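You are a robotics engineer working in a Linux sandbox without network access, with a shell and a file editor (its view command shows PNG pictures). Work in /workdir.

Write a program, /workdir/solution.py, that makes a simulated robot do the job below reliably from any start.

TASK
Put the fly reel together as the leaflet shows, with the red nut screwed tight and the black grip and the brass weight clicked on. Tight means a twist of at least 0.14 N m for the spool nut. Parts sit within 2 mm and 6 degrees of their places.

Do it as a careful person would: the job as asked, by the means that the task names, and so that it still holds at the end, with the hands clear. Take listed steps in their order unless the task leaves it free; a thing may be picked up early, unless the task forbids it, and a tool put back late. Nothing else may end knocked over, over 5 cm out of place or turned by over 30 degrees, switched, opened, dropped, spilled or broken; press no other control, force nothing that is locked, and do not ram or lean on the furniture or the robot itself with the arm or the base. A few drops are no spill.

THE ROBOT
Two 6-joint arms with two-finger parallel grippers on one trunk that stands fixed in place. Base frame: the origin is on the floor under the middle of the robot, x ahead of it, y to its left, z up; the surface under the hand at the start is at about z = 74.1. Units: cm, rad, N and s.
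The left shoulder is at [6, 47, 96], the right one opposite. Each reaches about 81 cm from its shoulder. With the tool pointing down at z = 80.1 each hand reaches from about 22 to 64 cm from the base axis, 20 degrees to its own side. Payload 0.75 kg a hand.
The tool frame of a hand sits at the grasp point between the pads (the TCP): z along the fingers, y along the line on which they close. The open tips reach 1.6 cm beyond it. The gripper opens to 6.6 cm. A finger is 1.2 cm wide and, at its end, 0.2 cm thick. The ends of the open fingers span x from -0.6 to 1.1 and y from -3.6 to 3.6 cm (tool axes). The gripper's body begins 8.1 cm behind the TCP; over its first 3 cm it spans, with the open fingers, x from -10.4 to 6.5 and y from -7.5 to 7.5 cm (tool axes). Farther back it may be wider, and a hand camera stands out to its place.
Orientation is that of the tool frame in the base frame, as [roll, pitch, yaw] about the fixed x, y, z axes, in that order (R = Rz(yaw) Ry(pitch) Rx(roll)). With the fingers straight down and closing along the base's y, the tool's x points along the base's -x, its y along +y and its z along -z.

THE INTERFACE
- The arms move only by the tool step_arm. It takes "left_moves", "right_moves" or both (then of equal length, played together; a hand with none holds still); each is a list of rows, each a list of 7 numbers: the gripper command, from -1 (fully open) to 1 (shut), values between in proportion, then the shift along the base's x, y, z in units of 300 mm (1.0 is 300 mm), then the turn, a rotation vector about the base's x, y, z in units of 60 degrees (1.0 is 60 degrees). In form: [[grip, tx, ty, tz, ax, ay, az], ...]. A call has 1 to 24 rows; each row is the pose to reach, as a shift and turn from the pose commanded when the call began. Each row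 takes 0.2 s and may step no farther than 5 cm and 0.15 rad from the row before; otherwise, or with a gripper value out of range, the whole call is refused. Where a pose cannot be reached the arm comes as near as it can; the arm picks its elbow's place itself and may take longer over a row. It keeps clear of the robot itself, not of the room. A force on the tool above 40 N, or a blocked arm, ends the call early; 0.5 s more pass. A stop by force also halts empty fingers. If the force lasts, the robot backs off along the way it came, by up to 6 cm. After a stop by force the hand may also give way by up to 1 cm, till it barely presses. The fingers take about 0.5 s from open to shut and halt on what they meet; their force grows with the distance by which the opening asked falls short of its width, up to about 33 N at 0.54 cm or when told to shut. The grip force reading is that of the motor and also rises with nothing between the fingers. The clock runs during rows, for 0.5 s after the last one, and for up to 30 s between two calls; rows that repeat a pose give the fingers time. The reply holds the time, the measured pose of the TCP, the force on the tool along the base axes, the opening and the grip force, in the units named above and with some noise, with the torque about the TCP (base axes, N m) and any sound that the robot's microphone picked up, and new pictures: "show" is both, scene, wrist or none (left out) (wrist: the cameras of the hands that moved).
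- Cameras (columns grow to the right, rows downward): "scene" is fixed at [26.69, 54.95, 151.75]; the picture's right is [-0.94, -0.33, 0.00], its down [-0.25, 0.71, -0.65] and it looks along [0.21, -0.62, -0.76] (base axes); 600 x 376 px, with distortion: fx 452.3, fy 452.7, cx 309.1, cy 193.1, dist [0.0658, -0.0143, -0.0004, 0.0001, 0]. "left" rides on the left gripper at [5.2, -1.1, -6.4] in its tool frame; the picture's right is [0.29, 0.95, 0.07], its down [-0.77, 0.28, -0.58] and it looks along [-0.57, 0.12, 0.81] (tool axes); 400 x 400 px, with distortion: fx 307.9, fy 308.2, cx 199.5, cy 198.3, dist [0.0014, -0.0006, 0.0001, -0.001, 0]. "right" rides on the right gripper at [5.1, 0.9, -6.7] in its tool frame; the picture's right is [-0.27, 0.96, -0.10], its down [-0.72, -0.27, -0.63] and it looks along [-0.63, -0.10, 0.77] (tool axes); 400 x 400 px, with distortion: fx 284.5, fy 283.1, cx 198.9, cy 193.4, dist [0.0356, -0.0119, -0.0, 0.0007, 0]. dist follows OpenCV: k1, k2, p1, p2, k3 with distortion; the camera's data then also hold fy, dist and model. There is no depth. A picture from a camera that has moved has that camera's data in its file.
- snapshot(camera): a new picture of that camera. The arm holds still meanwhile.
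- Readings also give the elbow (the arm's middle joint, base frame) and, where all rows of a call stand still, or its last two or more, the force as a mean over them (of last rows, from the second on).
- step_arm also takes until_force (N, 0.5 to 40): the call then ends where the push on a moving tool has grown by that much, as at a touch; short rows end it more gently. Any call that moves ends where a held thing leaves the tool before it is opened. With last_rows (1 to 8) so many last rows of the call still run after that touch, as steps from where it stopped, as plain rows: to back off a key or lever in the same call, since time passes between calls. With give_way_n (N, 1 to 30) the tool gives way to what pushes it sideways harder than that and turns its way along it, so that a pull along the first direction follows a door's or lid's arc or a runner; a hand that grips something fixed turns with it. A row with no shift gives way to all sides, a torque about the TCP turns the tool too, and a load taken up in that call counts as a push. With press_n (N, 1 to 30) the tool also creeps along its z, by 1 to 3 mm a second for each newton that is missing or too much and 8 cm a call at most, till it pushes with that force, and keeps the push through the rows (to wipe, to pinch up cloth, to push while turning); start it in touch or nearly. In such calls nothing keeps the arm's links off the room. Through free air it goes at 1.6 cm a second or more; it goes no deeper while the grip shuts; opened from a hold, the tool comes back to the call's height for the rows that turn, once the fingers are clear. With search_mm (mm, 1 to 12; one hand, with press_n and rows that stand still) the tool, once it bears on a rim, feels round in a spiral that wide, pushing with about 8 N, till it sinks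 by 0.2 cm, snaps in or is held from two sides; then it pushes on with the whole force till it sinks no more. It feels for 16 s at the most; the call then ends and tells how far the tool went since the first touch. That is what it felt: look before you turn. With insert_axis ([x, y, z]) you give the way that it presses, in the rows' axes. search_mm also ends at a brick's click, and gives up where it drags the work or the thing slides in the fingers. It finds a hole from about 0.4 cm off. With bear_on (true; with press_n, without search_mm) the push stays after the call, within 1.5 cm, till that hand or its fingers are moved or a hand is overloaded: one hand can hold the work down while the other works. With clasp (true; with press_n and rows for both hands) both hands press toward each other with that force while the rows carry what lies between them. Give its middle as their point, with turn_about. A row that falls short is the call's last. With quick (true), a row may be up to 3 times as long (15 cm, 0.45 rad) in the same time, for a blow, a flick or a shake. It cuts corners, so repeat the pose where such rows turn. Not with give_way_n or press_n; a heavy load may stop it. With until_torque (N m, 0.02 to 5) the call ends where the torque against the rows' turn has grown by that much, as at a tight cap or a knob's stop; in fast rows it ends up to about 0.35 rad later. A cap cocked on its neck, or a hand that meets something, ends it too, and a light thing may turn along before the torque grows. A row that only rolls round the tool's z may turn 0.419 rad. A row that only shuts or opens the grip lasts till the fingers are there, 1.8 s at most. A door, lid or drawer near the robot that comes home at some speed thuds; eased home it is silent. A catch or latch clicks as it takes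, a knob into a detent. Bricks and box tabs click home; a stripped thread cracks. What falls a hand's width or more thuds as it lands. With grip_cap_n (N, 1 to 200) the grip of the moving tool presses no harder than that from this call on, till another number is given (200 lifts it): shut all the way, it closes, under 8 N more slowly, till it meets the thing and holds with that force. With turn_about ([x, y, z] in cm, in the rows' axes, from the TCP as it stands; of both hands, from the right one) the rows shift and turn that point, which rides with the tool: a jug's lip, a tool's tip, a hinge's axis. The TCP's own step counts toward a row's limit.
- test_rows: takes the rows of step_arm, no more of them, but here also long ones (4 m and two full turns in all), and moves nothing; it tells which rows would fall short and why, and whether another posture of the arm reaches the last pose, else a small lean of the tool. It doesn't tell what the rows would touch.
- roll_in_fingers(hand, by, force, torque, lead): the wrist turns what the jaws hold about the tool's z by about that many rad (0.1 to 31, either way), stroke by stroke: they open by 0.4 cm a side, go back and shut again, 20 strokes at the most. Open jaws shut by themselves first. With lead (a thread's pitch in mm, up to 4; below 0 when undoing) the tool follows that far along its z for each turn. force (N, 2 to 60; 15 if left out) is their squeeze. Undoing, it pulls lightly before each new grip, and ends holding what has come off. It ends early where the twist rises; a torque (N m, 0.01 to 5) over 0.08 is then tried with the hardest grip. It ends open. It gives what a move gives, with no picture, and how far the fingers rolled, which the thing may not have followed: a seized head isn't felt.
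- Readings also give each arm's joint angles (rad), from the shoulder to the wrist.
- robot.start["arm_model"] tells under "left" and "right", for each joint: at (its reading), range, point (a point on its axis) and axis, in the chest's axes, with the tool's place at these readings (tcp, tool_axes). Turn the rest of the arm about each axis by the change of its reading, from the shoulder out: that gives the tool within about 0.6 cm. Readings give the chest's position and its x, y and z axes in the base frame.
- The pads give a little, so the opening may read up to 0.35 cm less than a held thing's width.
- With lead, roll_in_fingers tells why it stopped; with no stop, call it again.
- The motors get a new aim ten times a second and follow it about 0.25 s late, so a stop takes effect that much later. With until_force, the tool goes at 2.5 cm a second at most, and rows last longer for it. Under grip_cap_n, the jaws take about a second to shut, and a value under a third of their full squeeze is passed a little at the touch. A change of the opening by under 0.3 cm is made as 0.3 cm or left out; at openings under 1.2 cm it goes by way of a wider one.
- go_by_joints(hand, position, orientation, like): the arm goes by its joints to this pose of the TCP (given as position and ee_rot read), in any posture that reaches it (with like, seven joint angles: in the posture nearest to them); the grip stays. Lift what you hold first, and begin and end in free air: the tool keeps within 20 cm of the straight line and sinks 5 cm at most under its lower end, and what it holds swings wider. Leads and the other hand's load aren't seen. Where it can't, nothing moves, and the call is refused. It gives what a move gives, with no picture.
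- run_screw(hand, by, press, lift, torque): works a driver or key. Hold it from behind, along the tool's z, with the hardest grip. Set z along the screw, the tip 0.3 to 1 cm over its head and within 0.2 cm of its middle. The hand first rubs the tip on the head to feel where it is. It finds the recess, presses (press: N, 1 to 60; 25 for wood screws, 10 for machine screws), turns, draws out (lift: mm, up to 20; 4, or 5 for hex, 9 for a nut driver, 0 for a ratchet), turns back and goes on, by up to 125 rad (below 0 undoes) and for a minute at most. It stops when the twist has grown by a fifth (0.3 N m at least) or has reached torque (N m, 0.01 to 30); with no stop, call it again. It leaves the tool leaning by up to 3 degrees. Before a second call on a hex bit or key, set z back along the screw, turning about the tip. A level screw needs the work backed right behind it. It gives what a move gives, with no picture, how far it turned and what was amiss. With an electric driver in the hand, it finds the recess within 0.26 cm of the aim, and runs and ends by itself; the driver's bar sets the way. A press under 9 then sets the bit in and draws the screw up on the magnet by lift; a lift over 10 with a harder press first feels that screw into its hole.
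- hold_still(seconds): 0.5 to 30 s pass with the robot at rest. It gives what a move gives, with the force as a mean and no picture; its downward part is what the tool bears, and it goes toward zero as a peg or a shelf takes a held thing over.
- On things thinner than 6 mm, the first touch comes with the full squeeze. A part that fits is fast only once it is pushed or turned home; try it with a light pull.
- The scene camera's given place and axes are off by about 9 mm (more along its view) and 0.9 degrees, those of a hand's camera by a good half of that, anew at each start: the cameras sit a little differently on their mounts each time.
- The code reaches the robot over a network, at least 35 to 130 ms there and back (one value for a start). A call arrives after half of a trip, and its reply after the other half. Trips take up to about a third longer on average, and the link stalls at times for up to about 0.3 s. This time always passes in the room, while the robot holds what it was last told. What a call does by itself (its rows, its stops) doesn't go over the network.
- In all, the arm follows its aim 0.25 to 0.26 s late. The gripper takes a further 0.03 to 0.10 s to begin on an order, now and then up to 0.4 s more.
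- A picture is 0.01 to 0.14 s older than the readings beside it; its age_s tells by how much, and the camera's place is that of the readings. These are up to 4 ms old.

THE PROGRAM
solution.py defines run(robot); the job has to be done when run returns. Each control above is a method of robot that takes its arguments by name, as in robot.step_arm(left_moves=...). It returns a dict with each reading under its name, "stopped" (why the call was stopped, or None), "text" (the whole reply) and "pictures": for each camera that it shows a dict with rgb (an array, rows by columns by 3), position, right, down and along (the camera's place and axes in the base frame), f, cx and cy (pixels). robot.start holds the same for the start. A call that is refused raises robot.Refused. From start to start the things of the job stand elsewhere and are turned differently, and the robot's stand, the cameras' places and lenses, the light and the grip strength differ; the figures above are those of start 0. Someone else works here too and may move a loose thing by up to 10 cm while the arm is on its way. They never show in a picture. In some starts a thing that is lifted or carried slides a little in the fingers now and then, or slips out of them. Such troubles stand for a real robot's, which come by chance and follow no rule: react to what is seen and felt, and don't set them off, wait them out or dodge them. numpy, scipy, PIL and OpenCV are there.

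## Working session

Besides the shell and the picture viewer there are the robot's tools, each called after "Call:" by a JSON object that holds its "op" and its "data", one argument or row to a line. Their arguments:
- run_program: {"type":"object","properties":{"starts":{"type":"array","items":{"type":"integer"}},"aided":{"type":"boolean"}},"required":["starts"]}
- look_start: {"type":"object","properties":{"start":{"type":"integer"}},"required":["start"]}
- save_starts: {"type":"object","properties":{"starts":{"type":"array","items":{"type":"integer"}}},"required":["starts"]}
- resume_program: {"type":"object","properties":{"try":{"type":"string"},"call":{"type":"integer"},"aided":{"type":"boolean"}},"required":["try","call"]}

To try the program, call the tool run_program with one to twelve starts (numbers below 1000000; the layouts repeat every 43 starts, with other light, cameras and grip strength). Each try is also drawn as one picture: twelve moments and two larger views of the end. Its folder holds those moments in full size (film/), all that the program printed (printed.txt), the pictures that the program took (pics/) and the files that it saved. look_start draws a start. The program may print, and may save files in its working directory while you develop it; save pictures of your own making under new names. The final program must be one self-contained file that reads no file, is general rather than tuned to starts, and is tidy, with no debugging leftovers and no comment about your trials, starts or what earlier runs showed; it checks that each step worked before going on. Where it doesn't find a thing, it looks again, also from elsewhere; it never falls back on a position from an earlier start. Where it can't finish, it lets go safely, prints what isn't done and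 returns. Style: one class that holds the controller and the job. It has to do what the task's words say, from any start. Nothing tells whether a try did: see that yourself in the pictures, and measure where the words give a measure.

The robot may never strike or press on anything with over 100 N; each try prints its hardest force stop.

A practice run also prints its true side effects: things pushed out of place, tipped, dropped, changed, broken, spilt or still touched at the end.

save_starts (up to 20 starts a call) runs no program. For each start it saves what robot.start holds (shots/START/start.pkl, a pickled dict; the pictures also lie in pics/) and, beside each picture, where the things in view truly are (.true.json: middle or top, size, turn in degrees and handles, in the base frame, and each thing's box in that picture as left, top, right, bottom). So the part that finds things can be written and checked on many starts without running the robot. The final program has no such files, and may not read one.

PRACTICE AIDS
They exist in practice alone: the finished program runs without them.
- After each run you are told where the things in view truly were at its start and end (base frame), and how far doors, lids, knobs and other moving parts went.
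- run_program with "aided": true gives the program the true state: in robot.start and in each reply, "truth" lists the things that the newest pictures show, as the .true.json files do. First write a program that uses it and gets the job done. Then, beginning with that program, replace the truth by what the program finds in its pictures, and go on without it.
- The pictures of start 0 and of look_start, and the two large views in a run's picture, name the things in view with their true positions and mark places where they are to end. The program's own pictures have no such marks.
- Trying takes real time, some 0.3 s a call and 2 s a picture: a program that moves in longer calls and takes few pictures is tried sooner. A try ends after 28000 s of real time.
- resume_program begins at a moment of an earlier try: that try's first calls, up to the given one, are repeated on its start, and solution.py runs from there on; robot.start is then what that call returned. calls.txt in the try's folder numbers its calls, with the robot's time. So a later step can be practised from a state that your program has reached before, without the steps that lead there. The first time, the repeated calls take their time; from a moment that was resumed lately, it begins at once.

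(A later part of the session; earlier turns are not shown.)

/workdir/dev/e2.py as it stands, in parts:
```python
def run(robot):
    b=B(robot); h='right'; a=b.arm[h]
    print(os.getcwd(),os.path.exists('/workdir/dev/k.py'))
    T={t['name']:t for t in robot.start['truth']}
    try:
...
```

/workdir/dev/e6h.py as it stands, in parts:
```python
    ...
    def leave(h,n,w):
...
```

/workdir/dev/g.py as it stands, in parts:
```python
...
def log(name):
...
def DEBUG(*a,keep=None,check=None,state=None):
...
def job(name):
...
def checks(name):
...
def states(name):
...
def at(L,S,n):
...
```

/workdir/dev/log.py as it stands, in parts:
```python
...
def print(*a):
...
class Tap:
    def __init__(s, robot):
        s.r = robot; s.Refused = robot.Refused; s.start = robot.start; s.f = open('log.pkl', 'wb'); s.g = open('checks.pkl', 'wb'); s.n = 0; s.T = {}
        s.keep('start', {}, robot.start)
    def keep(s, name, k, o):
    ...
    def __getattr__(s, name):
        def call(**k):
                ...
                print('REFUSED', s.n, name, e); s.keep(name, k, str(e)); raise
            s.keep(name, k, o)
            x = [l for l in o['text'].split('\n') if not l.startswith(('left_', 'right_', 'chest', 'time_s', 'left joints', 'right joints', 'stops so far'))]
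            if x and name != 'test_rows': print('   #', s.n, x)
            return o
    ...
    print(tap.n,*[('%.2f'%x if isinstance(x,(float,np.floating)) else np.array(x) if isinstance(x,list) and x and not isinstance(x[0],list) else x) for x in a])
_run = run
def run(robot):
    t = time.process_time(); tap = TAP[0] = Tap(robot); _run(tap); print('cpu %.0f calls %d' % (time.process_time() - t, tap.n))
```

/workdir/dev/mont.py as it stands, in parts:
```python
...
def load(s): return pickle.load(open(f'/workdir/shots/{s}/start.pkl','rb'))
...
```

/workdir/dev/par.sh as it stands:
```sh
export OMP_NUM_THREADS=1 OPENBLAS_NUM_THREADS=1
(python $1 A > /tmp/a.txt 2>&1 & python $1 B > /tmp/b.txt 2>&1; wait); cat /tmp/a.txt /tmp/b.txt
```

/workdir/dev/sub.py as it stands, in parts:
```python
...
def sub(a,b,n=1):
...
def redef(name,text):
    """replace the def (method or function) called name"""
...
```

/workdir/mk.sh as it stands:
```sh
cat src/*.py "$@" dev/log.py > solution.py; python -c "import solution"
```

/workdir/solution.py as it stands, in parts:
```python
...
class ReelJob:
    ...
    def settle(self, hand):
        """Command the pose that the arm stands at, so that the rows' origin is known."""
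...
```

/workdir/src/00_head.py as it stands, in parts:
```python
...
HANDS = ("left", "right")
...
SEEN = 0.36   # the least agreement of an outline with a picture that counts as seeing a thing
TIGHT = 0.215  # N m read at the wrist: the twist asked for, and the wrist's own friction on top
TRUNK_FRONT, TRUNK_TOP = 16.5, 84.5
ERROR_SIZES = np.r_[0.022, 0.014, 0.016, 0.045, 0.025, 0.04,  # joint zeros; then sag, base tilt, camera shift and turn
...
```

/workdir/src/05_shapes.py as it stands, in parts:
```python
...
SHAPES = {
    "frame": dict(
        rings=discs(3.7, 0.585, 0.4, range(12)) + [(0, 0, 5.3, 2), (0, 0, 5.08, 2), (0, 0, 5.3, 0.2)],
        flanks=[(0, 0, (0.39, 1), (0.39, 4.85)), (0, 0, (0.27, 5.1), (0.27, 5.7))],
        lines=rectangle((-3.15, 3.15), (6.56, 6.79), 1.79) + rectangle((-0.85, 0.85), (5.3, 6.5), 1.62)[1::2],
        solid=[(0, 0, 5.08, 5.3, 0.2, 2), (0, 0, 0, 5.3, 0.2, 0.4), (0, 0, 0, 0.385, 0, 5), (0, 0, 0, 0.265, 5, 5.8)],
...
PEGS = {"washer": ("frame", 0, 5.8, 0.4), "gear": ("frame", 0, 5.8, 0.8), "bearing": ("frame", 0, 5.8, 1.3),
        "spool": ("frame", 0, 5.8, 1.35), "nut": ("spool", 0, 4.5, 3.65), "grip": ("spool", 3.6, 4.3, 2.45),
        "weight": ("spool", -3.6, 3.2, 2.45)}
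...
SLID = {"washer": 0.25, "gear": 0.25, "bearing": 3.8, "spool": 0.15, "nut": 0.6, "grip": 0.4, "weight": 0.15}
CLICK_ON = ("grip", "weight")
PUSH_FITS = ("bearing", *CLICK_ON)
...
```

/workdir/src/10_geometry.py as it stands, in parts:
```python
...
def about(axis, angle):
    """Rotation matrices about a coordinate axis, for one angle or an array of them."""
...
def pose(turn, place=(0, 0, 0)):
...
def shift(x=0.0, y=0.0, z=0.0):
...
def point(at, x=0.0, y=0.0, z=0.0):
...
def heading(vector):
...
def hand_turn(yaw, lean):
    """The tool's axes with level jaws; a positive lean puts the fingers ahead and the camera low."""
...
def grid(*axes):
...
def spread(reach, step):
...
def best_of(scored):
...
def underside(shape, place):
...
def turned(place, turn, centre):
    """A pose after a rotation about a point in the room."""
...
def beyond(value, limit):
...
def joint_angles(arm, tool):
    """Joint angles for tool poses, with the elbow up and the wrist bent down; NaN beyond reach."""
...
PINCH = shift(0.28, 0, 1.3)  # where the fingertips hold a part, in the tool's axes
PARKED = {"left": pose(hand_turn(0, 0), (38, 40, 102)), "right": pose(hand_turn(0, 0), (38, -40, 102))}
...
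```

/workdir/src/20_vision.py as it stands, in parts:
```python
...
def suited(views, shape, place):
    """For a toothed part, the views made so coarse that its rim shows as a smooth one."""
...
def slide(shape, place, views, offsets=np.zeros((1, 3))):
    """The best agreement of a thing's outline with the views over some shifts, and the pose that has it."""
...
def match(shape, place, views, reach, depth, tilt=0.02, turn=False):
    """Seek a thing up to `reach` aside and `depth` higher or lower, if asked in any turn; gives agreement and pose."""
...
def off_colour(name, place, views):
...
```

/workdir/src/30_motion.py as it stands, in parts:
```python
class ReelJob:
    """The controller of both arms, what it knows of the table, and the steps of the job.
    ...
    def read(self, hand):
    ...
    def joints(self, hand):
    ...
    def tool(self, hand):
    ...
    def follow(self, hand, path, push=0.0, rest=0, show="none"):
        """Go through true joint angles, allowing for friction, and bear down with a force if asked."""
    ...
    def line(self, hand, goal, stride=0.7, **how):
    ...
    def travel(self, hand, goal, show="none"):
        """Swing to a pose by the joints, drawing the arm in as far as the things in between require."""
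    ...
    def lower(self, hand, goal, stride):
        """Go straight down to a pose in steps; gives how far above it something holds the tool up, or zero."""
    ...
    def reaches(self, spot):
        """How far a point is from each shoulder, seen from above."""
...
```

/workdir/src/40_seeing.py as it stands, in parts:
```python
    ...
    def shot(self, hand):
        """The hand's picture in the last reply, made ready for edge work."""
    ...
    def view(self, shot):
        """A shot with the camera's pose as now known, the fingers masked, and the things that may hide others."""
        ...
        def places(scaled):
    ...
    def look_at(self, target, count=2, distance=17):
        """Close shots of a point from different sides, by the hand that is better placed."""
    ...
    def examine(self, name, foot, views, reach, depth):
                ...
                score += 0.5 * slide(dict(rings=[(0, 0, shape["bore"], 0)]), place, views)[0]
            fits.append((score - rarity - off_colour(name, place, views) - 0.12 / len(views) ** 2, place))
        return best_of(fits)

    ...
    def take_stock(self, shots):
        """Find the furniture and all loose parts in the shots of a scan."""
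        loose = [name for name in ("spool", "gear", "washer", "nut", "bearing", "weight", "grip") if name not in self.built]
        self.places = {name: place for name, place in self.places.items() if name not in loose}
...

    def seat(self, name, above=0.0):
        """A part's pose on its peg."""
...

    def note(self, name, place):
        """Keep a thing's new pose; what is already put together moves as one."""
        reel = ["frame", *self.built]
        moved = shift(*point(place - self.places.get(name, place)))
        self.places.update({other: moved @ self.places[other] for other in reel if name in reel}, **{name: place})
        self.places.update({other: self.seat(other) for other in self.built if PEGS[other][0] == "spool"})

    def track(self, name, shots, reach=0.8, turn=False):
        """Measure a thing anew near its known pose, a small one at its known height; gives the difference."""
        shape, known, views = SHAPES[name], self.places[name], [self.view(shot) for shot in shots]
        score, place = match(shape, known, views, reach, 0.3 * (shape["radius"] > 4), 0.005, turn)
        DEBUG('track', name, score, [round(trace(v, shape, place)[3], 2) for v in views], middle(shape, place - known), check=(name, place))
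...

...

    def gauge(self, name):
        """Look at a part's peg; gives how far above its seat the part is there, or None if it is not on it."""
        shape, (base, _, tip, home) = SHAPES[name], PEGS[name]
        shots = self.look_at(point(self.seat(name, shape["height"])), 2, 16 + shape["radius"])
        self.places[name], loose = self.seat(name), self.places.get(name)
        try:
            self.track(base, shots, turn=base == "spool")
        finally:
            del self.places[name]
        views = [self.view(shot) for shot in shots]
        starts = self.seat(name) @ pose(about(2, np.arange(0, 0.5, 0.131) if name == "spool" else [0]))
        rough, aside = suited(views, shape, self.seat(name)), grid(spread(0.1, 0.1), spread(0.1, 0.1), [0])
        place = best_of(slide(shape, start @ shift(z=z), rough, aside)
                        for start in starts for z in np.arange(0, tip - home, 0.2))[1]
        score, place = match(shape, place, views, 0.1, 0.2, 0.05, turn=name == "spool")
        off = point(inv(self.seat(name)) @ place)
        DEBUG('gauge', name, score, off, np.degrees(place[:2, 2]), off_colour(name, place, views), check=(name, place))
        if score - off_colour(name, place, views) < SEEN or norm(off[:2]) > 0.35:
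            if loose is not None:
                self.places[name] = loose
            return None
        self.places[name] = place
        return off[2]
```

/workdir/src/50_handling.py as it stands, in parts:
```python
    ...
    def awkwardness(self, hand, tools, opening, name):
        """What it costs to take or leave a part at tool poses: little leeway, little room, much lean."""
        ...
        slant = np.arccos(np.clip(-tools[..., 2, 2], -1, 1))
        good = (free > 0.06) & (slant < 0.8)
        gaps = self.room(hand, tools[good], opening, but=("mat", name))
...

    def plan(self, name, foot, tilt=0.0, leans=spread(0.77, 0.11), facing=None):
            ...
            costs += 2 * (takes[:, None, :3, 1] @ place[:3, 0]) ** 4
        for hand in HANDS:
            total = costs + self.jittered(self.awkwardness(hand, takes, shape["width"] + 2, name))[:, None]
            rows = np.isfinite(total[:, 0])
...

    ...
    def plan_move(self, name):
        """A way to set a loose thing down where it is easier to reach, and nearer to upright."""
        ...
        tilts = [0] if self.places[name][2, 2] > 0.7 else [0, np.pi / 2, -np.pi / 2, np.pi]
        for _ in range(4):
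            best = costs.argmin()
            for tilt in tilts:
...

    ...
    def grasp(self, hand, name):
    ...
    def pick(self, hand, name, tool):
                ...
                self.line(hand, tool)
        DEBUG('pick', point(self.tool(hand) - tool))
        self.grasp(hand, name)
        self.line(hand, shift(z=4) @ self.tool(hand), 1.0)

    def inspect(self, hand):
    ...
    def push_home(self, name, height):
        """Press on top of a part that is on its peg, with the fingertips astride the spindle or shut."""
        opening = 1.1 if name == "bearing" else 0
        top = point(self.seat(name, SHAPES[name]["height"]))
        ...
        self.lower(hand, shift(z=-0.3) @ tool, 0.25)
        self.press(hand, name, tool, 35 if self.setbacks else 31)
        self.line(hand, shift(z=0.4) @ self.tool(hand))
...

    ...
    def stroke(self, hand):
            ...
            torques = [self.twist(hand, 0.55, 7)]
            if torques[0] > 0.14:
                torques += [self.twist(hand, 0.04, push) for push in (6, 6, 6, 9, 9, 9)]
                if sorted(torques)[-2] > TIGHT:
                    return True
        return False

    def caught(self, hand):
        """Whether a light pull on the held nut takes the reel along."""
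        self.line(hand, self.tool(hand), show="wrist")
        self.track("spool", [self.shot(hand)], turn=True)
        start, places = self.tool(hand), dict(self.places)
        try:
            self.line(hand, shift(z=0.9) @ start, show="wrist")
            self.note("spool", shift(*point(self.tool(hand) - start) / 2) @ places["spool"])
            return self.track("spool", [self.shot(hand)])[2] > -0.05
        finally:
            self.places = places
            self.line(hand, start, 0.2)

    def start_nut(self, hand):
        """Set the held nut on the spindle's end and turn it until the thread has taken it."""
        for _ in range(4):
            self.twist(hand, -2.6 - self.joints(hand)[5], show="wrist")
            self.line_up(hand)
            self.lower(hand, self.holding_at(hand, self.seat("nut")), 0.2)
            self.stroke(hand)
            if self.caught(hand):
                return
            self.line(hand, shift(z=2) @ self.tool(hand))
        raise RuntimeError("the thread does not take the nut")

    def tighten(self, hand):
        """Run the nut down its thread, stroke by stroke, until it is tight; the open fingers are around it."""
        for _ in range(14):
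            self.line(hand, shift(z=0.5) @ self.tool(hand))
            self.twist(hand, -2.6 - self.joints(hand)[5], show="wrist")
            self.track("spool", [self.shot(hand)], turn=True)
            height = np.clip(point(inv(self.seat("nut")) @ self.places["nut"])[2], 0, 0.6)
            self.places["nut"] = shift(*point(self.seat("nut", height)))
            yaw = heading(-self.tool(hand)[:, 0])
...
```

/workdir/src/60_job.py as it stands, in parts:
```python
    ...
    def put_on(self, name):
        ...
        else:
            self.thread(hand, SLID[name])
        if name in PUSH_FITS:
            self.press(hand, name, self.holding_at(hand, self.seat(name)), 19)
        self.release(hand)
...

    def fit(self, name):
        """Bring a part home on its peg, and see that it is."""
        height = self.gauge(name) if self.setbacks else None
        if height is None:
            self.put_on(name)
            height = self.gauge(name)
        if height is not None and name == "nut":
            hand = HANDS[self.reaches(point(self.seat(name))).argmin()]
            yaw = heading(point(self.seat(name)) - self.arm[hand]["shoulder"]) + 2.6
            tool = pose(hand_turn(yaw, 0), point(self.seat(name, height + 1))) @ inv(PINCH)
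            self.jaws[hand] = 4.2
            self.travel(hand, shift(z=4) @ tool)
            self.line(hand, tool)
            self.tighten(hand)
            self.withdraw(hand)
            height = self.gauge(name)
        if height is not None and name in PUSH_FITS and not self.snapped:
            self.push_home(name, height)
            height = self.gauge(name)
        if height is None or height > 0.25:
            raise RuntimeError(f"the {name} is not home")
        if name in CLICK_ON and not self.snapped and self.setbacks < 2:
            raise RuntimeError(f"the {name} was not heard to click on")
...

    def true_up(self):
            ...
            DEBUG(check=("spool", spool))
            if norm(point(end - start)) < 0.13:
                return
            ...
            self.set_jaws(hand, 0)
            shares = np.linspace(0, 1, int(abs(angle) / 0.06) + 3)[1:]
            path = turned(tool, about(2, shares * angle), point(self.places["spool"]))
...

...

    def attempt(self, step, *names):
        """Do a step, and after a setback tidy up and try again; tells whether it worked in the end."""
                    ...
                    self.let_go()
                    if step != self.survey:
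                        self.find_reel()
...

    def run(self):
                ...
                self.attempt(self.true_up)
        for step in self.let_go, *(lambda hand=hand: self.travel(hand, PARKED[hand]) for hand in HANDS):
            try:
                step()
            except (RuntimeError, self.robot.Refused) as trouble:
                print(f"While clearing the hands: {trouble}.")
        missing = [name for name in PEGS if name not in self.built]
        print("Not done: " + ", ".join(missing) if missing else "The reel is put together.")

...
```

```bash
cd /workdir/dev && cat > /tmp/e.py <<'E'
import sys;sys.path.insert(0,'/workdir/dev')
from sub import *
sub('("spool", "gear", "washer", "nut", "bearing", "weight", "grip")','("spool", "gear", "washer", "nut", "weight", "bearing", "grip")')
sub('''            fits.append((score - rarity''','''            score -= 0.4 * beyond(self.level - 0.5, underside(shape, place)[2])
            fits.append((score - rarity''')
redef('note','''
    def note(self, name, place):
        """Keep a thing's new pose; the frame and all that is on it move as one."""
        reel = [other for other in ("frame", *PEGS) if self.on_reel(other)]
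        moved = shift(*point(place - self.places.get(name, place)))
        self.places.update({other: moved @ self.places[other] for other in reel if name in reel}, **{name: place})
        self.places.update({other: self.seat(other) for other in self.built if PEGS[other][0] == "spool"})
''')
sub('''    def note(self''','''    def on_reel(self, name):
        """Whether a thing was last known to be within the frame's rim."""
        return name in self.places and norm(point(self.places[name] - self.places["frame"])[:2]) < 4.5

    def note(self''')
sub('def track(self, name, shots, reach=0.8, turn=False):','def track(self, name, shots, reach=0.8, turn=False, depth=0.3):')
sub('0.3 * (shape["radius"] > 4), 0.005','depth * (shape["radius"] > 4), 0.005')
redef('gauge','''
    def gauge(self, name):
        """Look at a part's peg; gives how far above its seat the part is there, or None if it is not on it."""
        shape, (base, _, tip, home) = SHAPES[name], PEGS[name]
        shots = self.look_at(point(self.seat(name, shape["height"])), 3, 16 + shape["radius"])
        needed = SEEN - 0.04 if name in self.places else SEEN + 0.08
        self.places[name] = self.seat(name)
        try:
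            self.track(base, shots, 1.5, turn=base == "spool", depth=0.3 * (name != "spool"))
        finally:
            del self.places[name]
        views = [self.view(shot) for shot in shots]
        starts = self.seat(name) @ pose(about(2, np.arange(0, 0.5, 0.131) if name == "spool" else [0]))
        rough, aside = suited(views, shape, self.seat(name)), grid(spread(0.1, 0.1), spread(0.1, 0.1), [0])
        place = best_of(slide(shape, start @ shift(z=z), rough, aside)
                        for start in starts for z in np.arange(0, tip - home, 0.2))[1]
        score, place = match(shape, place, views, 0.1, 0.2, 0.05, turn=name == "spool")
        score = (score + min(slide(shape, place, [view])[0] for view in rough)) / 2 - off_colour(name, place, views)
        off = point(inv(self.seat(name)) @ place)
        DEBUG('gauge', name, score, off, np.degrees(place[:2, 2]), [slide(shape, place, [view])[0] for view in rough], check=(name, place))
        if score < needed or norm(off[:2]) > 0.35:
            return None
        self.places[name] = place
        return off[2]
''')
redef('press','''
    def circle(self, hand, middle, radius, sink=0.0, twist=0.0, push=0.0):
        """Wiggle the tool about a pose, in rounds that widen and close again."""
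        steps = np.arange(1, 21)
        sizes = np.minimum(np.minimum(steps / 5, (20 - steps) / 4), 1)
        offsets = np.c_[radius * sizes * np.cos(steps), radius * sizes * np.sin(steps), -sink * steps / 20]
        tools = turned(middle, about(2, twist * sizes * np.sin(1.7 * steps)), point(middle @ PINCH))
        self.follow(hand, joint_angles(self.arm[hand], pose(np.eye(3), offsets) @ tools), push)

    def press(self, hand, name, goal, most):
        """Push a part down towards a tool pose, harder whenever it stalls, until it clicks on or sits firmly."""
        force, stalled = 7.0, False
        for _ in range(40):
            height = (self.tool(hand) - goal)[2, 3]
            if height < 0.15 and name not in CLICK_ON:
                most = min(most, force + 4 * (force < 20))
            if force > most or height < -0.7 or self.snapped:
                break
            if stalled and name not in CLICK_ON and height > 2:
                self.circle(hand, shift(z=height) @ goal, 0.25, twist=0.08, push=force)
            else:
                self.line(hand, shift(z=height) @ goal, push=force, rest=1)
            DEBUG('press', force, (self.tool(hand) - goal)[:3, 3], self.reply[hand + "_contact_force"])
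            stalled = height - (self.tool(hand) - goal)[2, 3] < 0.2
            force += 4 * stalled
''')
E
python /tmp/e.py; ls /tmp/*.pkl | head -40
```

```text
/tmp/018_start22.pkl
/tmp/018_start22_P.pkl
/tmp/018_start22_S.pkl
/tmp/018_start38.pkl
/tmp/018_start38_P.pkl
/tmp/018_start38_S.pkl
/tmp/019_start0.pkl
/tmp/019_start0_P.pkl
/tmp/019_start0_S.pkl
/tmp/019_start10.pkl
/tmp/019_start10_P.pkl
/tmp/019_start10_S.pkl
/tmp/019_start14.pkl
/tmp/019_start14_P.pkl
/tmp/019_start14_S.pkl
/tmp/019_start17.pkl
/tmp/019_start17_P.pkl
/tmp/019_start17_S.pkl
/tmp/019_start18.pkl
/tmp/019_start18_P.pkl
/tmp/019_start18_S.pkl
/tmp/019_start23.pkl
/tmp/019_start23_P.pkl
/tmp/019_start23_S.pkl
/tmp/019_start28.pkl
/tmp/019_start28_P.pkl
/tmp/019_start28_S.pkl
/tmp/019_start30.pkl
/tmp/019_start30_P.pkl
/tmp/019_start30_S.pkl
/tmp/019_start32.pkl
/tmp/019_start32_P.pkl
/tmp/019_start32_S.pkl
/tmp/019_start36.pkl
/tmp/019_start36_P.pkl
/tmp/019_start36_S.pkl
/tmp/019_start5.pkl
/tmp/019_start5_P.pkl
/tmp/019_start5_S.pkl
/tmp/019_start7.pkl
```

```bash
cd /workdir/dev && cat > /tmp/e.py <<'E'
import sys;sys.path.insert(0,'/workdir/dev')
from sub import *
sub('name not in CLICK_ON and height > 2:','name not in CLICK_ON and height > 0.3:')
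sub('(slant < 0.8)','(slant < 0.85)')
sub('''        for hand in HANDS:
            total = costs''','''        if abs(np.sin(tilt)) > 0.5:  # left on its side, it has to be easy to stand up next
            onward = hand_turn(yaw[:, None] + spins + np.array([0, np.pi])[:, None, None], 0)
            onward = pose(onward @ about(1, np.array([0.5, -0.5])[:, None, None] * tilt), point(leaves @ PINCH))
            costs += np.min([self.awkwardness(hand, onward @ inv(PINCH), shape["width"] + 2, name) for hand in HANDS],
                            axis=(0, 1), initial=30)
        for hand in HANDS:
            total = costs''')
sub('''        for _ in range(4):
            best = costs.argmin()''','''        for _ in range(3 + len(tilts)):
            best = costs.argmin()''')
sub('''        DEBUG('pick', point(self.tool(hand) - tool))
''','''        DEBUG('pick', point(self.tool(hand) - tool))
        if norm(point(tool - self.tool(hand))) > 0.45:
            raise RuntimeError(f"something keeps the fingers from the {name}")
''')
redef('thread','''
    def caught(self, hand):
        """Whether a light pull on the held part takes the reel along."""
        base = PEGS[self.held[hand][0]][0]
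        self.line(hand, self.tool(hand), show="wrist")
        self.track(base, [self.shot(hand)], turn=True)
        start, places = self.tool(hand), dict(self.places)
        try:
            self.line(hand, shift(z=0.9) @ start, show="wrist")
            self.note(base, shift(*point(self.tool(hand) - start) / 2) @ places[base])
            return self.track(base, [self.shot(hand)])[2] > -0.05
        finally:
            self.places = places
            self.line(hand, start, 0.2)

    def thread(self, hand):
        """Slide the held part down its peg as far as it goes freely, circling a little where it catches."""
        name = self.held[hand][0]
        _, _, tip, home = PEGS[name]
        for _ in range(2):
            self.line_up(hand)
            goal = self.holding_at(hand, self.seat(name, SLID[name]))
            for radius in 0.12, 0.2, 0.28, 0:
                height = self.lower(hand, goal, 0.3)
                if not height:
                    return
                if radius:
                    self.circle(hand, shift(z=height - 0.2) @ goal, radius, sink=0.2)
            if name != "spool" and self.caught(hand):
                return
            self.line(hand, shift(z=tip - home - SLID[name] + 2) @ goal, show="wrist")
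        raise RuntimeError(f"the {name} does not go onto its peg")
''')
s=open('/workdir/src/50_handling.py').read();a=s.rindex('    def caught');b=s.index('    def start_nut');open('/workdir/src/50_handling.py','w').write(s[:a]+s[b:])
sub('self.thread(hand, SLID[name])','self.thread(hand)')
sub('self.holding_at(hand, self.seat(name)), 19)','self.holding_at(hand, self.seat(name, beyond(SLID[name], 0.6))), 19)')
sub('opening = 1.1 if name == "bearing" else 0','opening = 0 if name in CLICK_ON else 1.1')
sub('35 if self.setbacks else 31)','31 + 4 * bool(self.setbacks) if name in PUSH_FITS else 11)')
sub('''                torques += [self.twist(hand, 0.04, push) for push in (6, 6, 6, 9, 9, 9)]
                if sorted(torques)[-2] > TIGHT:
                    return True
''','''''')
sub('''            if torques[0] > 0.14:
''','''            for push in (6, 6, 6, 9, 9, 9) if torques[0] > 0.14 else ():
                torques.append(self.twist(hand, 0.04, push))
                if sorted(torques)[-2] > TIGHT + 0.07 * (len(torques) < 7):
                    return True
''')
redef('fit','''
    def fit(self, name):
        """Bring a part home on its peg, and see that it is."""
        height = self.gauge(name) if self.on_reel(name) or name not in self.places else None
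        if height is None:
            self.put_on(name)
            height = self.gauge(name)
        if height is None:
            raise RuntimeError(f"the {name} is not on its peg")
        if name == "nut":
            self.tighten(height)
            height = self.gauge(name)
        elif height > HOME or name in PUSH_FITS and not self.snapped:
            self.push_home(name, height)
            height = self.gauge(name)
        if height is None or height > HOME:
            raise RuntimeError(f"the {name} is not home")
        if name in CLICK_ON and not self.snapped and self.setbacks < 2:
            raise RuntimeError(f"the {name} was not heard to click on")
        self.built.append(name)
        self.snapped = False
''')
redef('tighten','''
    def tighten(self, height):
        """Run the nut down its thread, stroke by stroke, until it is tight."""
        hand = HANDS[self.reaches(point(self.seat("nut"))).argmin()]
        yaw = heading(point(self.seat("nut")) - self.arm[hand]["shoulder"]) + 2.6
        tool = pose(hand_turn(yaw, 0), point(self.seat("nut", height + 1.5))) @ inv(PINCH)
        self.jaws[hand] = 4.2
        self.travel(hand, shift(z=4) @ tool)
        self.line(hand, tool)
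        for _ in range(14):
            self.twist(hand, -2.6 - self.joints(hand)[5], show="wrist")
            self.track("spool", [self.shot(hand)], turn=True)
            height = np.clip(point(inv(self.seat("nut")) @ self.places["nut"])[2], 0, 0.6)
            self.places["nut"] = shift(*point(self.seat("nut", height)))
            yaw = heading(-self.tool(hand)[:, 0])
            self.line(hand, pose(hand_turn(yaw, 0), point(self.places["nut"], z=SHAPES["nut"]["hold"])) @ inv(PINCH))
            self.grasp(hand, "nut")
            tight = self.stroke(hand)
            self.release(hand)
            if tight:
                return self.withdraw(hand)
            self.line(hand, shift(z=0.5) @ self.tool(hand))
        raise RuntimeError("the nut does not come tight")
''')
sub('TRUNK_FRONT, TRUNK_TOP = 16.5','HOME = 0.3    # how far above its seat a part that is home may seem to be\nTRUNK_FRONT, TRUNK_TOP = 16.5')
sub('if norm(point(end - start)) < 0.13:','if norm(point(end - start)) < 0.16:')
sub('''            shares = np.linspace(0, 1, int(abs(angle) / 0.06) + 3)[1:]''','''            shares = np.linspace(0, 1 + 0.07 / norm(point(end - start)), int(abs(angle) / 0.06) + 3)[1:]''')
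sub('''                    if step != self.survey:''','''                    if step not in (self.survey, self.park):''')
sub('''        for step in self.let_go, *(lambda hand=hand: self.travel(hand, PARKED[hand]) for hand in HANDS):
            try:
                step()
            except (RuntimeError, self.robot.Refused) as trouble:
                print(f"While clearing the hands: {trouble}.")
''','''        self.attempt(self.park)
''')
sub('''    def attempt(self''','''    def park(self):
        self.let_go()
        for hand in HANDS:
            self.travel(hand, PARKED[hand])

    def attempt(self''')
E
python /tmp/e.py
python - <<'E'
s=open('/workdir/dev/log.py').read()
s=s.replace("s.n = 0; s.T = {}","s.n = 0; s.T = {}; s.h = open('states.pkl', 'wb'); s.job = None")
s=s.replace("            s.keep(name, k, o)\n","            s.keep(name, k, o)\n            if o.get('pictures') and s.job: pickle.dump((s.n, {a: b for a, b in s.job.__dict__.items() if a not in ('robot', 'reply', 'sightings')}), s.h); s.h.flush()\n")
s=s.replace("_run(tap);","tap.job = ReelJob(tap); GO[0](tap.job);").replace("_run = run","GO = [ReelJob.run]")
open('/workdir/dev/log.py','w').write(s)
E
cat > q4.py <<'E'
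from g import *
r='025_start17';L=log(r);S=states(r);C=[c for c in checks(r) if c['what']==['locate'] and c['name']=='grip']
for c in C[:3]:
    j=at(L,S,c['n']);j.places['grip']=c['place'];t=time.time();cost,h,take,leave=j.plan_move('grip')
    P=leave@inv(take)@c['place'];print(c['n'],point(c['place']),c['place'][:3,2],'->',cost,h,point(P),P[:3,2],time.time()-t)
    j.places['grip']=P;cost,h,take,leave=j.plan_move('grip');P=leave@inv(take)@P;print('    ->',cost,h,point(P),P[:3,2])
E
python q4.py
```

```text
413 [19.6   0.9  74.35] [0.99 0.04 0.1 ] -> 8.74187463750278 left [27.86  8.67 74.51] [0.85 0.53 0.  ] 2.3188252449035645
    -> 2.6994525644972756 left [28.98  9.37 73.7 ] [ 0. -0.  1.]
433 [27.55  9.09 74.59] [0.98 0.18 0.06] -> 7.834726308814987 left [28.88  8.05 74.51] [ 0.08  1.   -0.  ] 2.293189764022827
    -> 2.7390711024861183 left [28.98  9.37 73.7 ] [0. 0. 1.]
451 [27.48  9.3  74.6 ] [0.99 0.13 0.06] -> 7.857991563570904 left [28.81  8.06 74.51] [0.13 0.99 0.  ] 2.316864490509033
    -> 2.7623433788612335 left [28.98  9.37 73.7 ] [-0. -0.  1.]
```

```bash
cd /workdir && cat dev/res.py; cat > mkres.sh <<'E'
# sh mkres.sh RUN CALL [python statements on job j]: build a solution that goes on from a picture call of a dev run
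sh mk.sh; cat >> solution.py <<F

def _resume(j):
    f = open('/workdir/runs/$1/states.pkl', 'rb')
    while 1:
        n, d = pickle.load(f)
        if n == $2: break
    j.__dict__.update(d); j.shapes.update(SHAPES); self = j
    for h in HANDS: j.settle(h)
    ${3:-pass}
    j.attempt(j.park)
GO[0] = _resume
_init = ReelJob.__init__
def __init__(s, robot):
    import types
    _init(s, types.SimpleNamespace(start=pickle.load(open('/workdir/runs/$1/log.pkl', 'rb'))[2])); s.robot, s.reply = robot, robot.start
ReelJob.__init__ = __init__
F
python -c "import solution"
E
sh mkres.sh 025_start10 245 'j.attempt(j.fit, "bearing")'; cd dev; sh par.sh d2.py
```

```text
    def resume(name,N):
        L=pickle.load(open(f'/workdir/runs/{name}/log.pkl','rb'))
        for o in L[:N+1]:
            b.aim[o['hand']]=o['cmd']
            for t in o.get('truth') or []:T[t['name']]=t
        import json,glob
        for f in glob.glob('/workdir/shots/5/pics/*.true.json'):
            d=json.load(open(f))
            for t in (d if isinstance(d,list) else d['things']):T.setdefault(t['name'],t)
        print(L[N]['time_s'],robot.start['time_s'])
22 | spo 0.81/0.22 1 | gea 0.70/0.37 1 | was 0.63/0.27 1 | nut 0.76/0.01 1 | wei 0.71/0.26 1 | bea 0.44/0.36 1 | gri 0.58/0.23 0 18
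0 | spo 0.73/0.21 1 | gea 0.77/0.34 1 | was 0.66/0.29 1 | nut 0.78/-0.11 1 | wei 0.72/0.32 1 | bea 0.69/0.29 1 | gri 0.88/0.45 0 18
7 | spo 0.81/0.21 1 | gea 0.70/0.29 1 | was 0.54/0.26 1 | nut 0.79/-0.02 1 | wei 0.67/0.30 1 | bea 0.53/0.34 1 | gri 0.74/0.39 0 19
14 | spo 0.73/0.22 1 | gea 0.68/0.31 1 | was 0.43/0.26 1 | nut 0.58/-0.16 1 | wei 0.64/0.33 1 | bea 0.59/0.38 1 | gri 0.82/0.54 0 19
18 | spo 0.81/0.19 1 | gea 0.75/0.35 1 | was 0.63/0.28 1 | nut 0.76/-0.02 1 | wei 0.71/0.49 1 | bea 0.77/0.27 1 | gri 0.67/0.32 0 20
28 | spo 0.76/0.21 1 | gea 0.73/0.37 1 | was 0.64/0.31 1 | nut 0.59/0.08 1 | wei 0.76/0.51 1 | bea 0.68/0.31 1 | gri 0.73/0.39 0 20
32 | spo 0.79/0.25 1 | gea 0.61/0.37 1 | was 0.66/0.33 1 | nut 0.79/-0.04 1 | wei 0.57/0.38 1 | bea 0.77/0.27 1 | gri 0.90/0.29 0 20
38 | spo 0.77/0.18 1 | gea 0.70/0.30 1 | was 0.52/0.24 1 | nut 0.77/-0.16 1 | wei 0.54/0.35 1 | bea 0.77/0.34 1 | gri BAD 0.70/0.55 0 18
5 | spo 0.79/0.23 1 | gea 0.71/0.32 1 | was 0.53/0.28 1 | nut 0.78/-0.04 1 | wei 0.80/0.39 1 | bea 0.72/0.24 1 | gri 0.75/0.60 0 17
10 | spo 0.75/0.24 1 | gea 0.53/0.32 1 | was 0.56/0.29 1 | nut 0.75/-0.04 1 | wei 0.77/0.39 1 | bea 0.66/0.23 1 | gri 0.91/0.23 0 17
17 | spo 0.75/0.27 1 | gea 0.58/0.34 1 | was 0.47/0.31 1 | nut 0.80/0.01 1 | wei 0.74/0.41 1 | bea 0.78/0.32 1 | gri 0.84/0.31 0 20
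23 | spo 0.80/0.23 1 | gea 0.72/0.34 1 | was 0.60/0.32 1 | nut 0.80/-0.00 1 | wei 0.74/0.38 1 | bea 0.72/0.26 1 | gri 0.88/0.37 0 18
30 | spo 0.80/0.21 1 | gea 0.68/0.29 1 | was 0.56/0.28 1 | nut 0.76/-0.09 1 | wei 0.72/0.50 1 | bea 0.64/0.27 1 | gri 0.70/0.22 0 19
36 | spo 0.76/0.24 1 | gea 0.66/0.31 1 | was 0.58/0.27 1 | nut 0.66/-0.09 1 | wei 0.44/0.34 1 | bea 0.56/0.32 1 | gri 0.98/0.85 0 21
```

Call:
{"op": "resume_program", "data": {
  "try": "025_start10",
  "call": 245,
  "aided": true
}}

```text
start 10: the program ran to its end; ended at 616 s after 34 calls; force stops 1, the hardest at 40 N; side effects: none; picture: runs/026_start10/film.png
truly, at the start (base frame, cm): reel frame middle [31.4, -23.8, 77.5], turned -93.0 degrees; cork washer middle [30.1, 20.6, 76.3], turned -79.0 degrees; click gear middle [36.6, 20.4, 76.3], turned 83.0 degrees; ball bearing middle [41.3, 28.8, 75.2], turned 40.0 degrees; line spool middle [40.5, -12.3, 76.7], turned -90.0 degrees; spool nut middle [36.8, 14.4, 75.3], turned -137.0 degrees; crank grip middle [26.8, 3.1, 75.4], turned -79.0 degrees; counterweight middle [45.5, -0.4, 75.2], turned 5.0 degrees; rubber work mat middle [34.9, 2.6, 74.4], turned -90.0 degrees; washer rest middle [36.4, 20.3, 75.3], turned 90.0 degrees; fly reel leaflet middle [66.5, -13.2, 87.5], turned -110.0 degrees
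truly, at the end (base frame, cm): reel frame middle [32.6, 3.5, 77.5], turned -106.0 degrees; cork washer middle [32.0, 3.7, 75.2], turned -105.0 degrees; click gear middle [32.0, 3.7, 75.6], turned 56.0 degrees; ball bearing middle [31.9, 3.7, 76.4], turned 53.0 degrees; line spool middle [40.5, -12.3, 76.7], turned -90.0 degrees; spool nut middle [36.8, 14.4, 75.3], turned -137.0 degrees; crank grip middle [25.5, 4.2, 75.4], turned -172.0 degrees; counterweight middle [45.5, -0.4, 75.2], turned 5.0 degrees; washer rest middle [36.4, 20.3, 75.3], turned 90.0 degrees; fly reel leaflet middle [66.5, -13.2, 87.5], turned -110.0 degrees
cpu 3 calls 34
```

```bash
cd /workdir && cut -c1-170 runs/026_start10/debug.txt; cd dev; python d2.py 018_start38 | grep grip
```

```text
5 track frame 0.76 [0.97 0.98 0.99] [ 0.02 -0.   -0.02] | TRUE frame [ 0.09  0.25 -0.14] tilt 0/0 dyaw 0
5 gauge bearing 0.82 [-0.06 -0.03  3.59] [-0.92  2.01] [0.89 0.86 0.79] | TRUE bearing [ 0.14  0.24 -0.15] tilt 2/2
7 track frame 0.78 [0.79] [-0.01 -0.03  0.03] | TRUE frame [ 0.07  0.22 -0.11] tilt 0/0 dyaw 0
10 lower 4.06 [ 0.07 -0.08  0.06] [-0.8  2.1  3. ]
11 lower 3.82 [-0.    0.    0.07] [-1.5  3.   4.1]
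12 lower 3.58 [0.04 0.01 0.27] [-3.9  6.9  5.4]
13 lower 3.34 [ 0.1  -0.11  0.47] [ 0.7 -0.1 11.9]
14 press 7.00 [ 0.05 -0.04  3.51] [-4.   5.4  7.2]
15 press 11.00 [ 0.07 -0.03  3.29] [ 2.1 -2.9 12.7]
16 press 11.00 [ 0.07 -0.04  3.28] [ 2.2 -4.1 16.4]
17 press 15.00 [-0.02  0.15  2.73] [ 2.3 -4.1 13.4]
18 press 15.00 [-0.    0.13  2.7 ] [ 2.3 -3.6 20.4]
19 press 19.00 [-0.06  0.29  1.97] [-0.3  0.1 15.3]
20 press 19.00 [-0.01  0.24  1.87] [ 1.5 -3.1 22.2]
21 press 23.00 [-0.11  0.5   0.74] [-1.7  4.2 14.4]
22 press 23.00 [-0.06  0.45  0.25] [ 0.7 -2.9 21.7]
23 press 23.00 [-0.08  0.44 -0.08] [ 2.1 -3.4 24.6]
24 press 23.00 [-0.07  0.42 -0.1 ] [-1.1  0.  28.1]
30 track frame 0.80 [0.99 0.97 0.98] [-0.05  0.07 -0.03] | TRUE frame [ 0.12  0.19 -0.13] tilt 0/0 dyaw 0
30 gauge bearing 0.60 [ 0.01  0.04 -0.01] [-0.51 -0.32] [0.73 0.58 0.56] | TRUE bearing [ 0.14  0.17 -0.04] tilt 1/0
cpu 3 calls 34
   grip [[0.7, 0.22, 37.46, 14.96, 75.46, 0.07], [0.55, 0.19, 26.24, 22.27, 78.03, 1.0], [0.5, 0.21, 37.77, 14.89, 76.58, 0.07]]
```

```bash
cd /workdir/dev && cat > /tmp/e.py <<'E'
import sys;sys.path.insert(0,'/workdir/dev')
from sub import *
redef('press','''
    def press(self, hand, name, goal, most):
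        """Push a part down towards a tool pose, harder whenever it stalls, until it clicks on or sits firmly."""
        force, stalled = 7.0, False
        for _ in range(40):
            x, y, height = point(self.tool(hand) - goal)
            if height < 0.15 and name not in CLICK_ON:
                most = min(most, force + 4 * (force < 20))
            if force > most or height < -0.7 or self.snapped:
                break
            aim = shift(-0.7 * x, -0.7 * y, height) @ goal
            if stalled and name not in CLICK_ON and height > 0.3:
                self.circle(hand, aim, 0.25, twist=0.08, push=force)
            else:
                self.line(hand, aim, push=force, rest=1)
            DEBUG('press', force, (self.tool(hand) - goal)[:3, 3], self.reply[hand + "_contact_force"])
            stalled = height - (self.tool(hand) - goal)[2, 3] < 0.2
            force += 4 * stalled
''')
E
python /tmp/e.py; cd ..; sh mk.sh
```

```text
(no output)
```

Call:
{"op": "run_program", "data": {
  "starts": [17,30,32,36,38,1,2,3],
  "aided": true
}}

```text
start 17: the program ran to its end; ended at 1155 s after 572 calls; force stops 0; side effects: none; picture: runs/027_start17/film.png
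truly, at the start (base frame, cm): reel frame middle [36.4, 2.8, 76.7], turned -79.0 degrees; cork washer middle [38.9, 23.0, 75.4], turned 87.0 degrees; click gear middle [33.1, 20.0, 75.5], turned 115.0 degrees; ball bearing middle [45.1, 6.3, 74.3], turned 140.0 degrees; line spool middle [43.4, -11.2, 75.8], turned -79.0 degrees; spool nut middle [48.0, 2.2, 74.4], turned 113.0 degrees; crank grip middle [20.8, 1.0, 74.3], turned -110.0 degrees; counterweight middle [48.2, -16.2, 74.3], turned -99.0 degrees; washer rest middle [33.1, 20.0, 74.5], turned -65.0 degrees; rubber work mat middle [35.2, 2.6, 73.6], turned -79.0 degrees; fly reel leaflet middle [65.2, -2.4, 86.7], turned -84.0 degrees
truly, at the end (base frame, cm): reel frame middle [30.1, 10.7, 76.7], turned -98.0 degrees; line spool middle [29.4, 10.9, 77.2], turned -106.0 degrees; spool nut middle [29.4, 10.8, 79.5], turned 42.0 degrees; crank grip middle [28.5, 7.4, 78.9], turned -172.0 degrees
The reel is put together.
cpu 105 calls 572

start 30: the program ran to its end; ended at 972 s after 498 calls; force stops 0; side effects: none; picture: runs/027_start30/film.png
truly, at the start (base frame, cm): reel frame middle [37.8, -6.4, 76.3], turned -83.0 degrees; cork washer middle [27.9, 11.7, 75.1], turned -81.0 degrees; click gear middle [33.6, 14.4, 75.1], turned 95.0 degrees; ball bearing middle [21.4, 2.0, 73.7], turned 1.0 degrees; line spool middle [44.7, -23.1, 75.5], turned 43.0 degrees; spool nut middle [32.4, -31.7, 74.1], turned -55.0 degrees; crank grip middle [41.3, -30.2, 74.2], turned 131.0 degrees; counterweight middle [26.9, -9.6, 74.0], turned 28.0 degrees; washer rest middle [33.9, 14.1, 74.1], turned 112.0 degrees; rubber work mat middle [36.6, -6.6, 73.2], turned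 -83.0 degrees; fly reel leaflet middle [65.8, 6.6, 86.4], turned -81.0 degrees
truly, at the end (base frame, cm): reel frame middle [37.6, -6.8, 76.3], turned -85.0 degrees; ball bearing middle [36.9, -6.9, 75.3], turned -38.0 degrees; line spool middle [36.8, -6.9, 76.9], turned -83.0 degrees; spool nut middle [36.9, -6.9, 79.1], turned 116.0 degrees; counterweight middle [36.4, -3.3, 77.8], turned 27.0 degrees; washer rest middle [33.9, 14.1, 74.1], turned 112.0 degrees; rubber work mat middle [36.6, -6.6, 73.2], turned -83.0 degrees
The reel is put together.
cpu 89 calls 498

start 32: the program ran to its end; ended at 992 s after 509 calls; force stops 0; side effects: none; picture: runs/027_start32/film.png
truly, at the start (base frame, cm): reel frame middle [42.8, -10.7, 78.1], turned -83.0 degrees; cork washer middle [32.8, 8.9, 76.8], turned 79.0 degrees; click gear middle [39.3, 9.5, 76.9], turned -82.0 degrees; ball bearing middle [45.6, 4.0, 75.7], turned 152.0 degrees; line spool middle [38.4, -42.0, 77.1], turned 114.0 degrees; spool nut middle [33.0, -24.5, 75.8], turned 88.0 degrees; crank grip middle [50.4, 4.3, 76.0], turned -91.0 degrees; counterweight middle [54.2, -3.1, 75.6], turned -26.0 degrees; washer rest middle [39.1, 9.5, 75.9], turned 96.0 degrees; rubber work mat middle [41.6, -10.9, 75.0], turned -83.0 degrees; fly reel leaflet middle [72.8, -12.8, 88.1], turned -72.0 degrees
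truly, at the end (base frame, cm): reel frame middle [36.6, -2.7, 78.1], turned -77.0 degrees; line spool middle [35.9, -2.8, 78.6], turned -99.0 degrees; spool nut middle [35.9, -2.8, 80.9], turned 131.0 degrees; crank grip middle [35.3, -6.4, 80.3], turned 128.0 degrees; counterweight middle [45.5, -11.3, 75.7], turned -38.0 degrees; rubber work mat middle [41.6, -10.9, 75.0], turned -83.0 degrees; washer rest middle [39.1, 9.5, 75.9], turned 96.0 degrees
Not done: weight
cpu 87 calls 509

start 36: the program ran to its end; ended at 1044 s after 527 calls; force stops 0; side effects: none; picture: runs/027_start36/film.png
truly, at the start (base frame, cm): reel frame middle [32.9, -3.4, 76.3], turned -93.0 degrees; cork washer middle [27.1, 18.8, 75.1], turned -115.0 degrees; click gear middle [33.3, 16.7, 75.1], turned 75.0 degrees; ball bearing middle [36.7, 21.9, 74.0], turned 8.0 degrees; line spool middle [31.0, -19.9, 75.5], turned -161.0 degrees; spool nut middle [19.6, -11.4, 74.1], turned 151.0 degrees; crank grip middle [43.0, -19.0, 74.2], turned 63.0 degrees; washer rest middle [33.1, 16.9, 74.1], turned 76.0 degrees; rubber work mat middle [31.7, -3.3, 73.2], turned -93.0 degrees; fly reel leaflet middle [62.4, -18.9, 86.3], turned -83.0 degrees
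truly, at the end (base frame, cm): reel frame middle [33.5, -3.8, 76.3], turned -99.0 degrees; cork washer middle [32.7, -3.7, 74.0], turned -61.0 degrees; click gear middle [32.7, -3.7, 74.4], turned 70.0 degrees; ball bearing middle [32.7, -3.7, 75.3], turned 12.0 degrees; line spool middle [32.8, -3.7, 76.8], turned -100.0 degrees; spool nut middle [32.7, -3.7, 79.1], turned -56.0 degrees; crank grip middle [32.2, -7.2, 78.5], turned 131.0 degrees; counterweight middle [33.4, -0.1, 77.8], turned -153.0 degrees; washer rest middle [33.1, 16.9, 74.1], turned 76.0 degrees; fly reel leaflet middle [62.4, -18.9, 86.3], turned -83.0 degrees
The reel is put together.
cpu 99 calls 527

start 38: the program ran to its end; ended at 1562 s after 814 calls; force stops 0; side effects: none; picture: runs/027_start38/film.png
truly, at the start (base frame, cm): reel frame middle [53.6, 1.5, 78.2], turned -81.0 degrees; cork washer middle [42.6, 18.3, 76.9], turned -95.0 degrees; click gear middle [49.5, 19.0, 77.0], turned 91.0 degrees; ball bearing middle [41.7, 26.7, 75.8], turned -164.0 degrees; line spool middle [57.4, -23.1, 77.3], turned -87.0 degrees; spool nut middle [65.4, -12.3, 75.9], turned 6.0 degrees; crank grip middle [38.9, 14.7, 76.1], turned 14.0 degrees; counterweight middle [51.6, -36.1, 75.5], turned 66.0 degrees; rubber work mat middle [52.3, 1.3, 75.1], turned -81.0 degrees; washer rest middle [49.5, 19.0, 76.0], turned 95.0 degrees
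truly, at the end (base frame, cm): reel frame middle [44.3, 5.0, 78.2], turned -82.0 degrees; cork washer middle [43.6, 4.9, 75.8], turned -96.0 degrees; click gear middle [43.6, 4.9, 76.3], turned 90.0 degrees; ball bearing middle [43.6, 4.8, 77.1], turned -138.0 degrees; crank grip middle [38.9, 15.0, 76.1], turned 90.0 degrees; counterweight middle [51.6, -36.1, 75.5], turned 66.0 degrees; washer rest middle [49.5, 19.0, 76.0], turned 95.0 degrees
Not done: nut, grip, weight
cpu 171 calls 814

start 1: the program ran to its end; ended at 1028 s after 515 calls; force stops 0; side effects: none; picture: runs/027_start1/film.png
truly, at the start (base frame, cm): reel frame middle [35.5, -6.8, 76.4], turned -87.0 degrees; cork washer middle [27.0, 12.1, 75.2], turned 55.0 degrees; click gear middle [33.9, 10.4, 75.2], turned 78.0 degrees; ball bearing middle [53.3, -8.8, 73.8], turned -150.0 degrees; line spool middle [43.8, -31.0, 75.6], turned -57.0 degrees; spool nut middle [34.6, -33.3, 74.2], turned -160.0 degrees; crank grip middle [30.7, 5.6, 74.3], turned 164.0 degrees; counterweight middle [22.5, -26.9, 74.1], turned -74.0 degrees; washer rest middle [33.5, 10.5, 74.2], turned 76.0 degrees; rubber work mat middle [34.2, -6.9, 73.3], turned -87.0 degrees; fly reel leaflet middle [68.3, -15.0, 86.5], turned -96.0 degrees
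truly, at the end (base frame, cm): reel frame middle [35.1, -6.1, 76.4], turned -90.0 degrees; line spool middle [34.4, -6.1, 77.0], turned -89.0 degrees; spool nut middle [34.4, -6.1, 79.2], turned -2.0 degrees; crank grip middle [34.4, -9.7, 78.7], turned 50.0 degrees; counterweight middle [34.4, -2.5, 77.9], turned -76.0 degrees; washer rest middle [33.5, 10.5, 74.2], turned 76.0 degrees; rubber work mat middle [34.2, -6.8, 73.3], turned -87.0 degrees; fly reel leaflet middle [68.3, -15.0, 86.5], turned -96.0 degrees
The reel is put together.
cpu 91 calls 515

start 2: the program ran to its end; ended at 1050 s after 534 calls; force stops 0; side effects: none; picture: runs/027_start2/film.png
truly, at the start (base frame, cm): reel frame middle [42.0, 0.9, 76.3], turned -83.0 degrees; cork washer middle [45.5, 22.0, 75.1], turned 111.0 degrees; click gear middle [39.3, 20.0, 75.2], turned 121.0 degrees; ball bearing middle [23.9, 0.7, 73.7], turned -2.0 degrees; line spool middle [47.8, -24.0, 75.5], turned 3.0 degrees; spool nut middle [51.7, -3.2, 74.1], turned 103.0 degrees; crank grip middle [31.4, -14.2, 74.2], turned 17.0 degrees; counterweight middle [46.0, -12.4, 74.0], turned 30.0 degrees; washer rest middle [39.4, 19.7, 74.2], turned -69.0 degrees; rubber work mat middle [40.7, 0.8, 73.3], turned -83.0 degrees; fly reel leaflet middle [69.2, 3.9, 86.4], turned -84.0 degrees
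truly, at the end (base frame, cm): reel frame middle [34.1, -1.7, 76.3], turned -90.0 degrees; cork washer middle [33.3, -1.7, 74.0], turned 104.0 degrees; click gear middle [33.4, -1.8, 74.4], turned 113.0 degrees; ball bearing middle [33.3, -1.8, 75.3], turned -8.0 degrees; line spool middle [33.3, -1.8, 76.9], turned -85.0 degrees; spool nut middle [33.3, -1.7, 79.2], turned 34.0 degrees; crank grip middle [33.6, -5.3, 78.6], turned 151.0 degrees; counterweight middle [33.0, 1.8, 77.8], turned 30.0 degrees; washer rest middle [39.4, 19.8, 74.2], turned -69.0 degrees
The reel is put together.
cpu 102 calls 534

start 3: the program ran to its end; ended at 1206 s after 589 calls; force stops 0; side effects: none; picture: runs/027_start3/film.png
truly, at the start (base frame, cm): reel frame middle [48.2, 3.2, 76.8], turned -93.0 degrees; cork washer middle [43.0, 24.2, 75.6], turned 72.0 degrees; click gear middle [49.1, 22.8, 75.7], turned 83.0 degrees; ball bearing middle [35.5, 25.6, 74.5], turned 116.0 degrees; line spool middle [38.5, -31.1, 75.7], turned 112.0 degrees; spool nut middle [57.5, 5.4, 74.6], turned 3.0 degrees; crank grip middle [33.8, -17.6, 74.7], turned -118.0 degrees; counterweight middle [45.4, -13.7, 74.5], turned 117.0 degrees; rubber work mat middle [47.0, 3.3, 73.8], turned -93.0 degrees; washer rest middle [48.8, 22.9, 74.7], turned 79.0 degrees
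truly, at the end (base frame, cm): reel frame middle [41.9, 5.4, 76.8], turned -91.0 degrees; line spool middle [41.1, 5.4, 77.4], turned -92.0 degrees; spool nut middle [41.1, 5.4, 79.7], turned -169.0 degrees; crank grip middle [41.0, 1.8, 79.1], turned -176.0 degrees; counterweight middle [41.3, 9.0, 78.3], turned 153.0 degrees; washer rest middle [48.8, 22.9, 74.7], turned 79.0 degrees
The reel is put together.
cpu 123 calls 589
```

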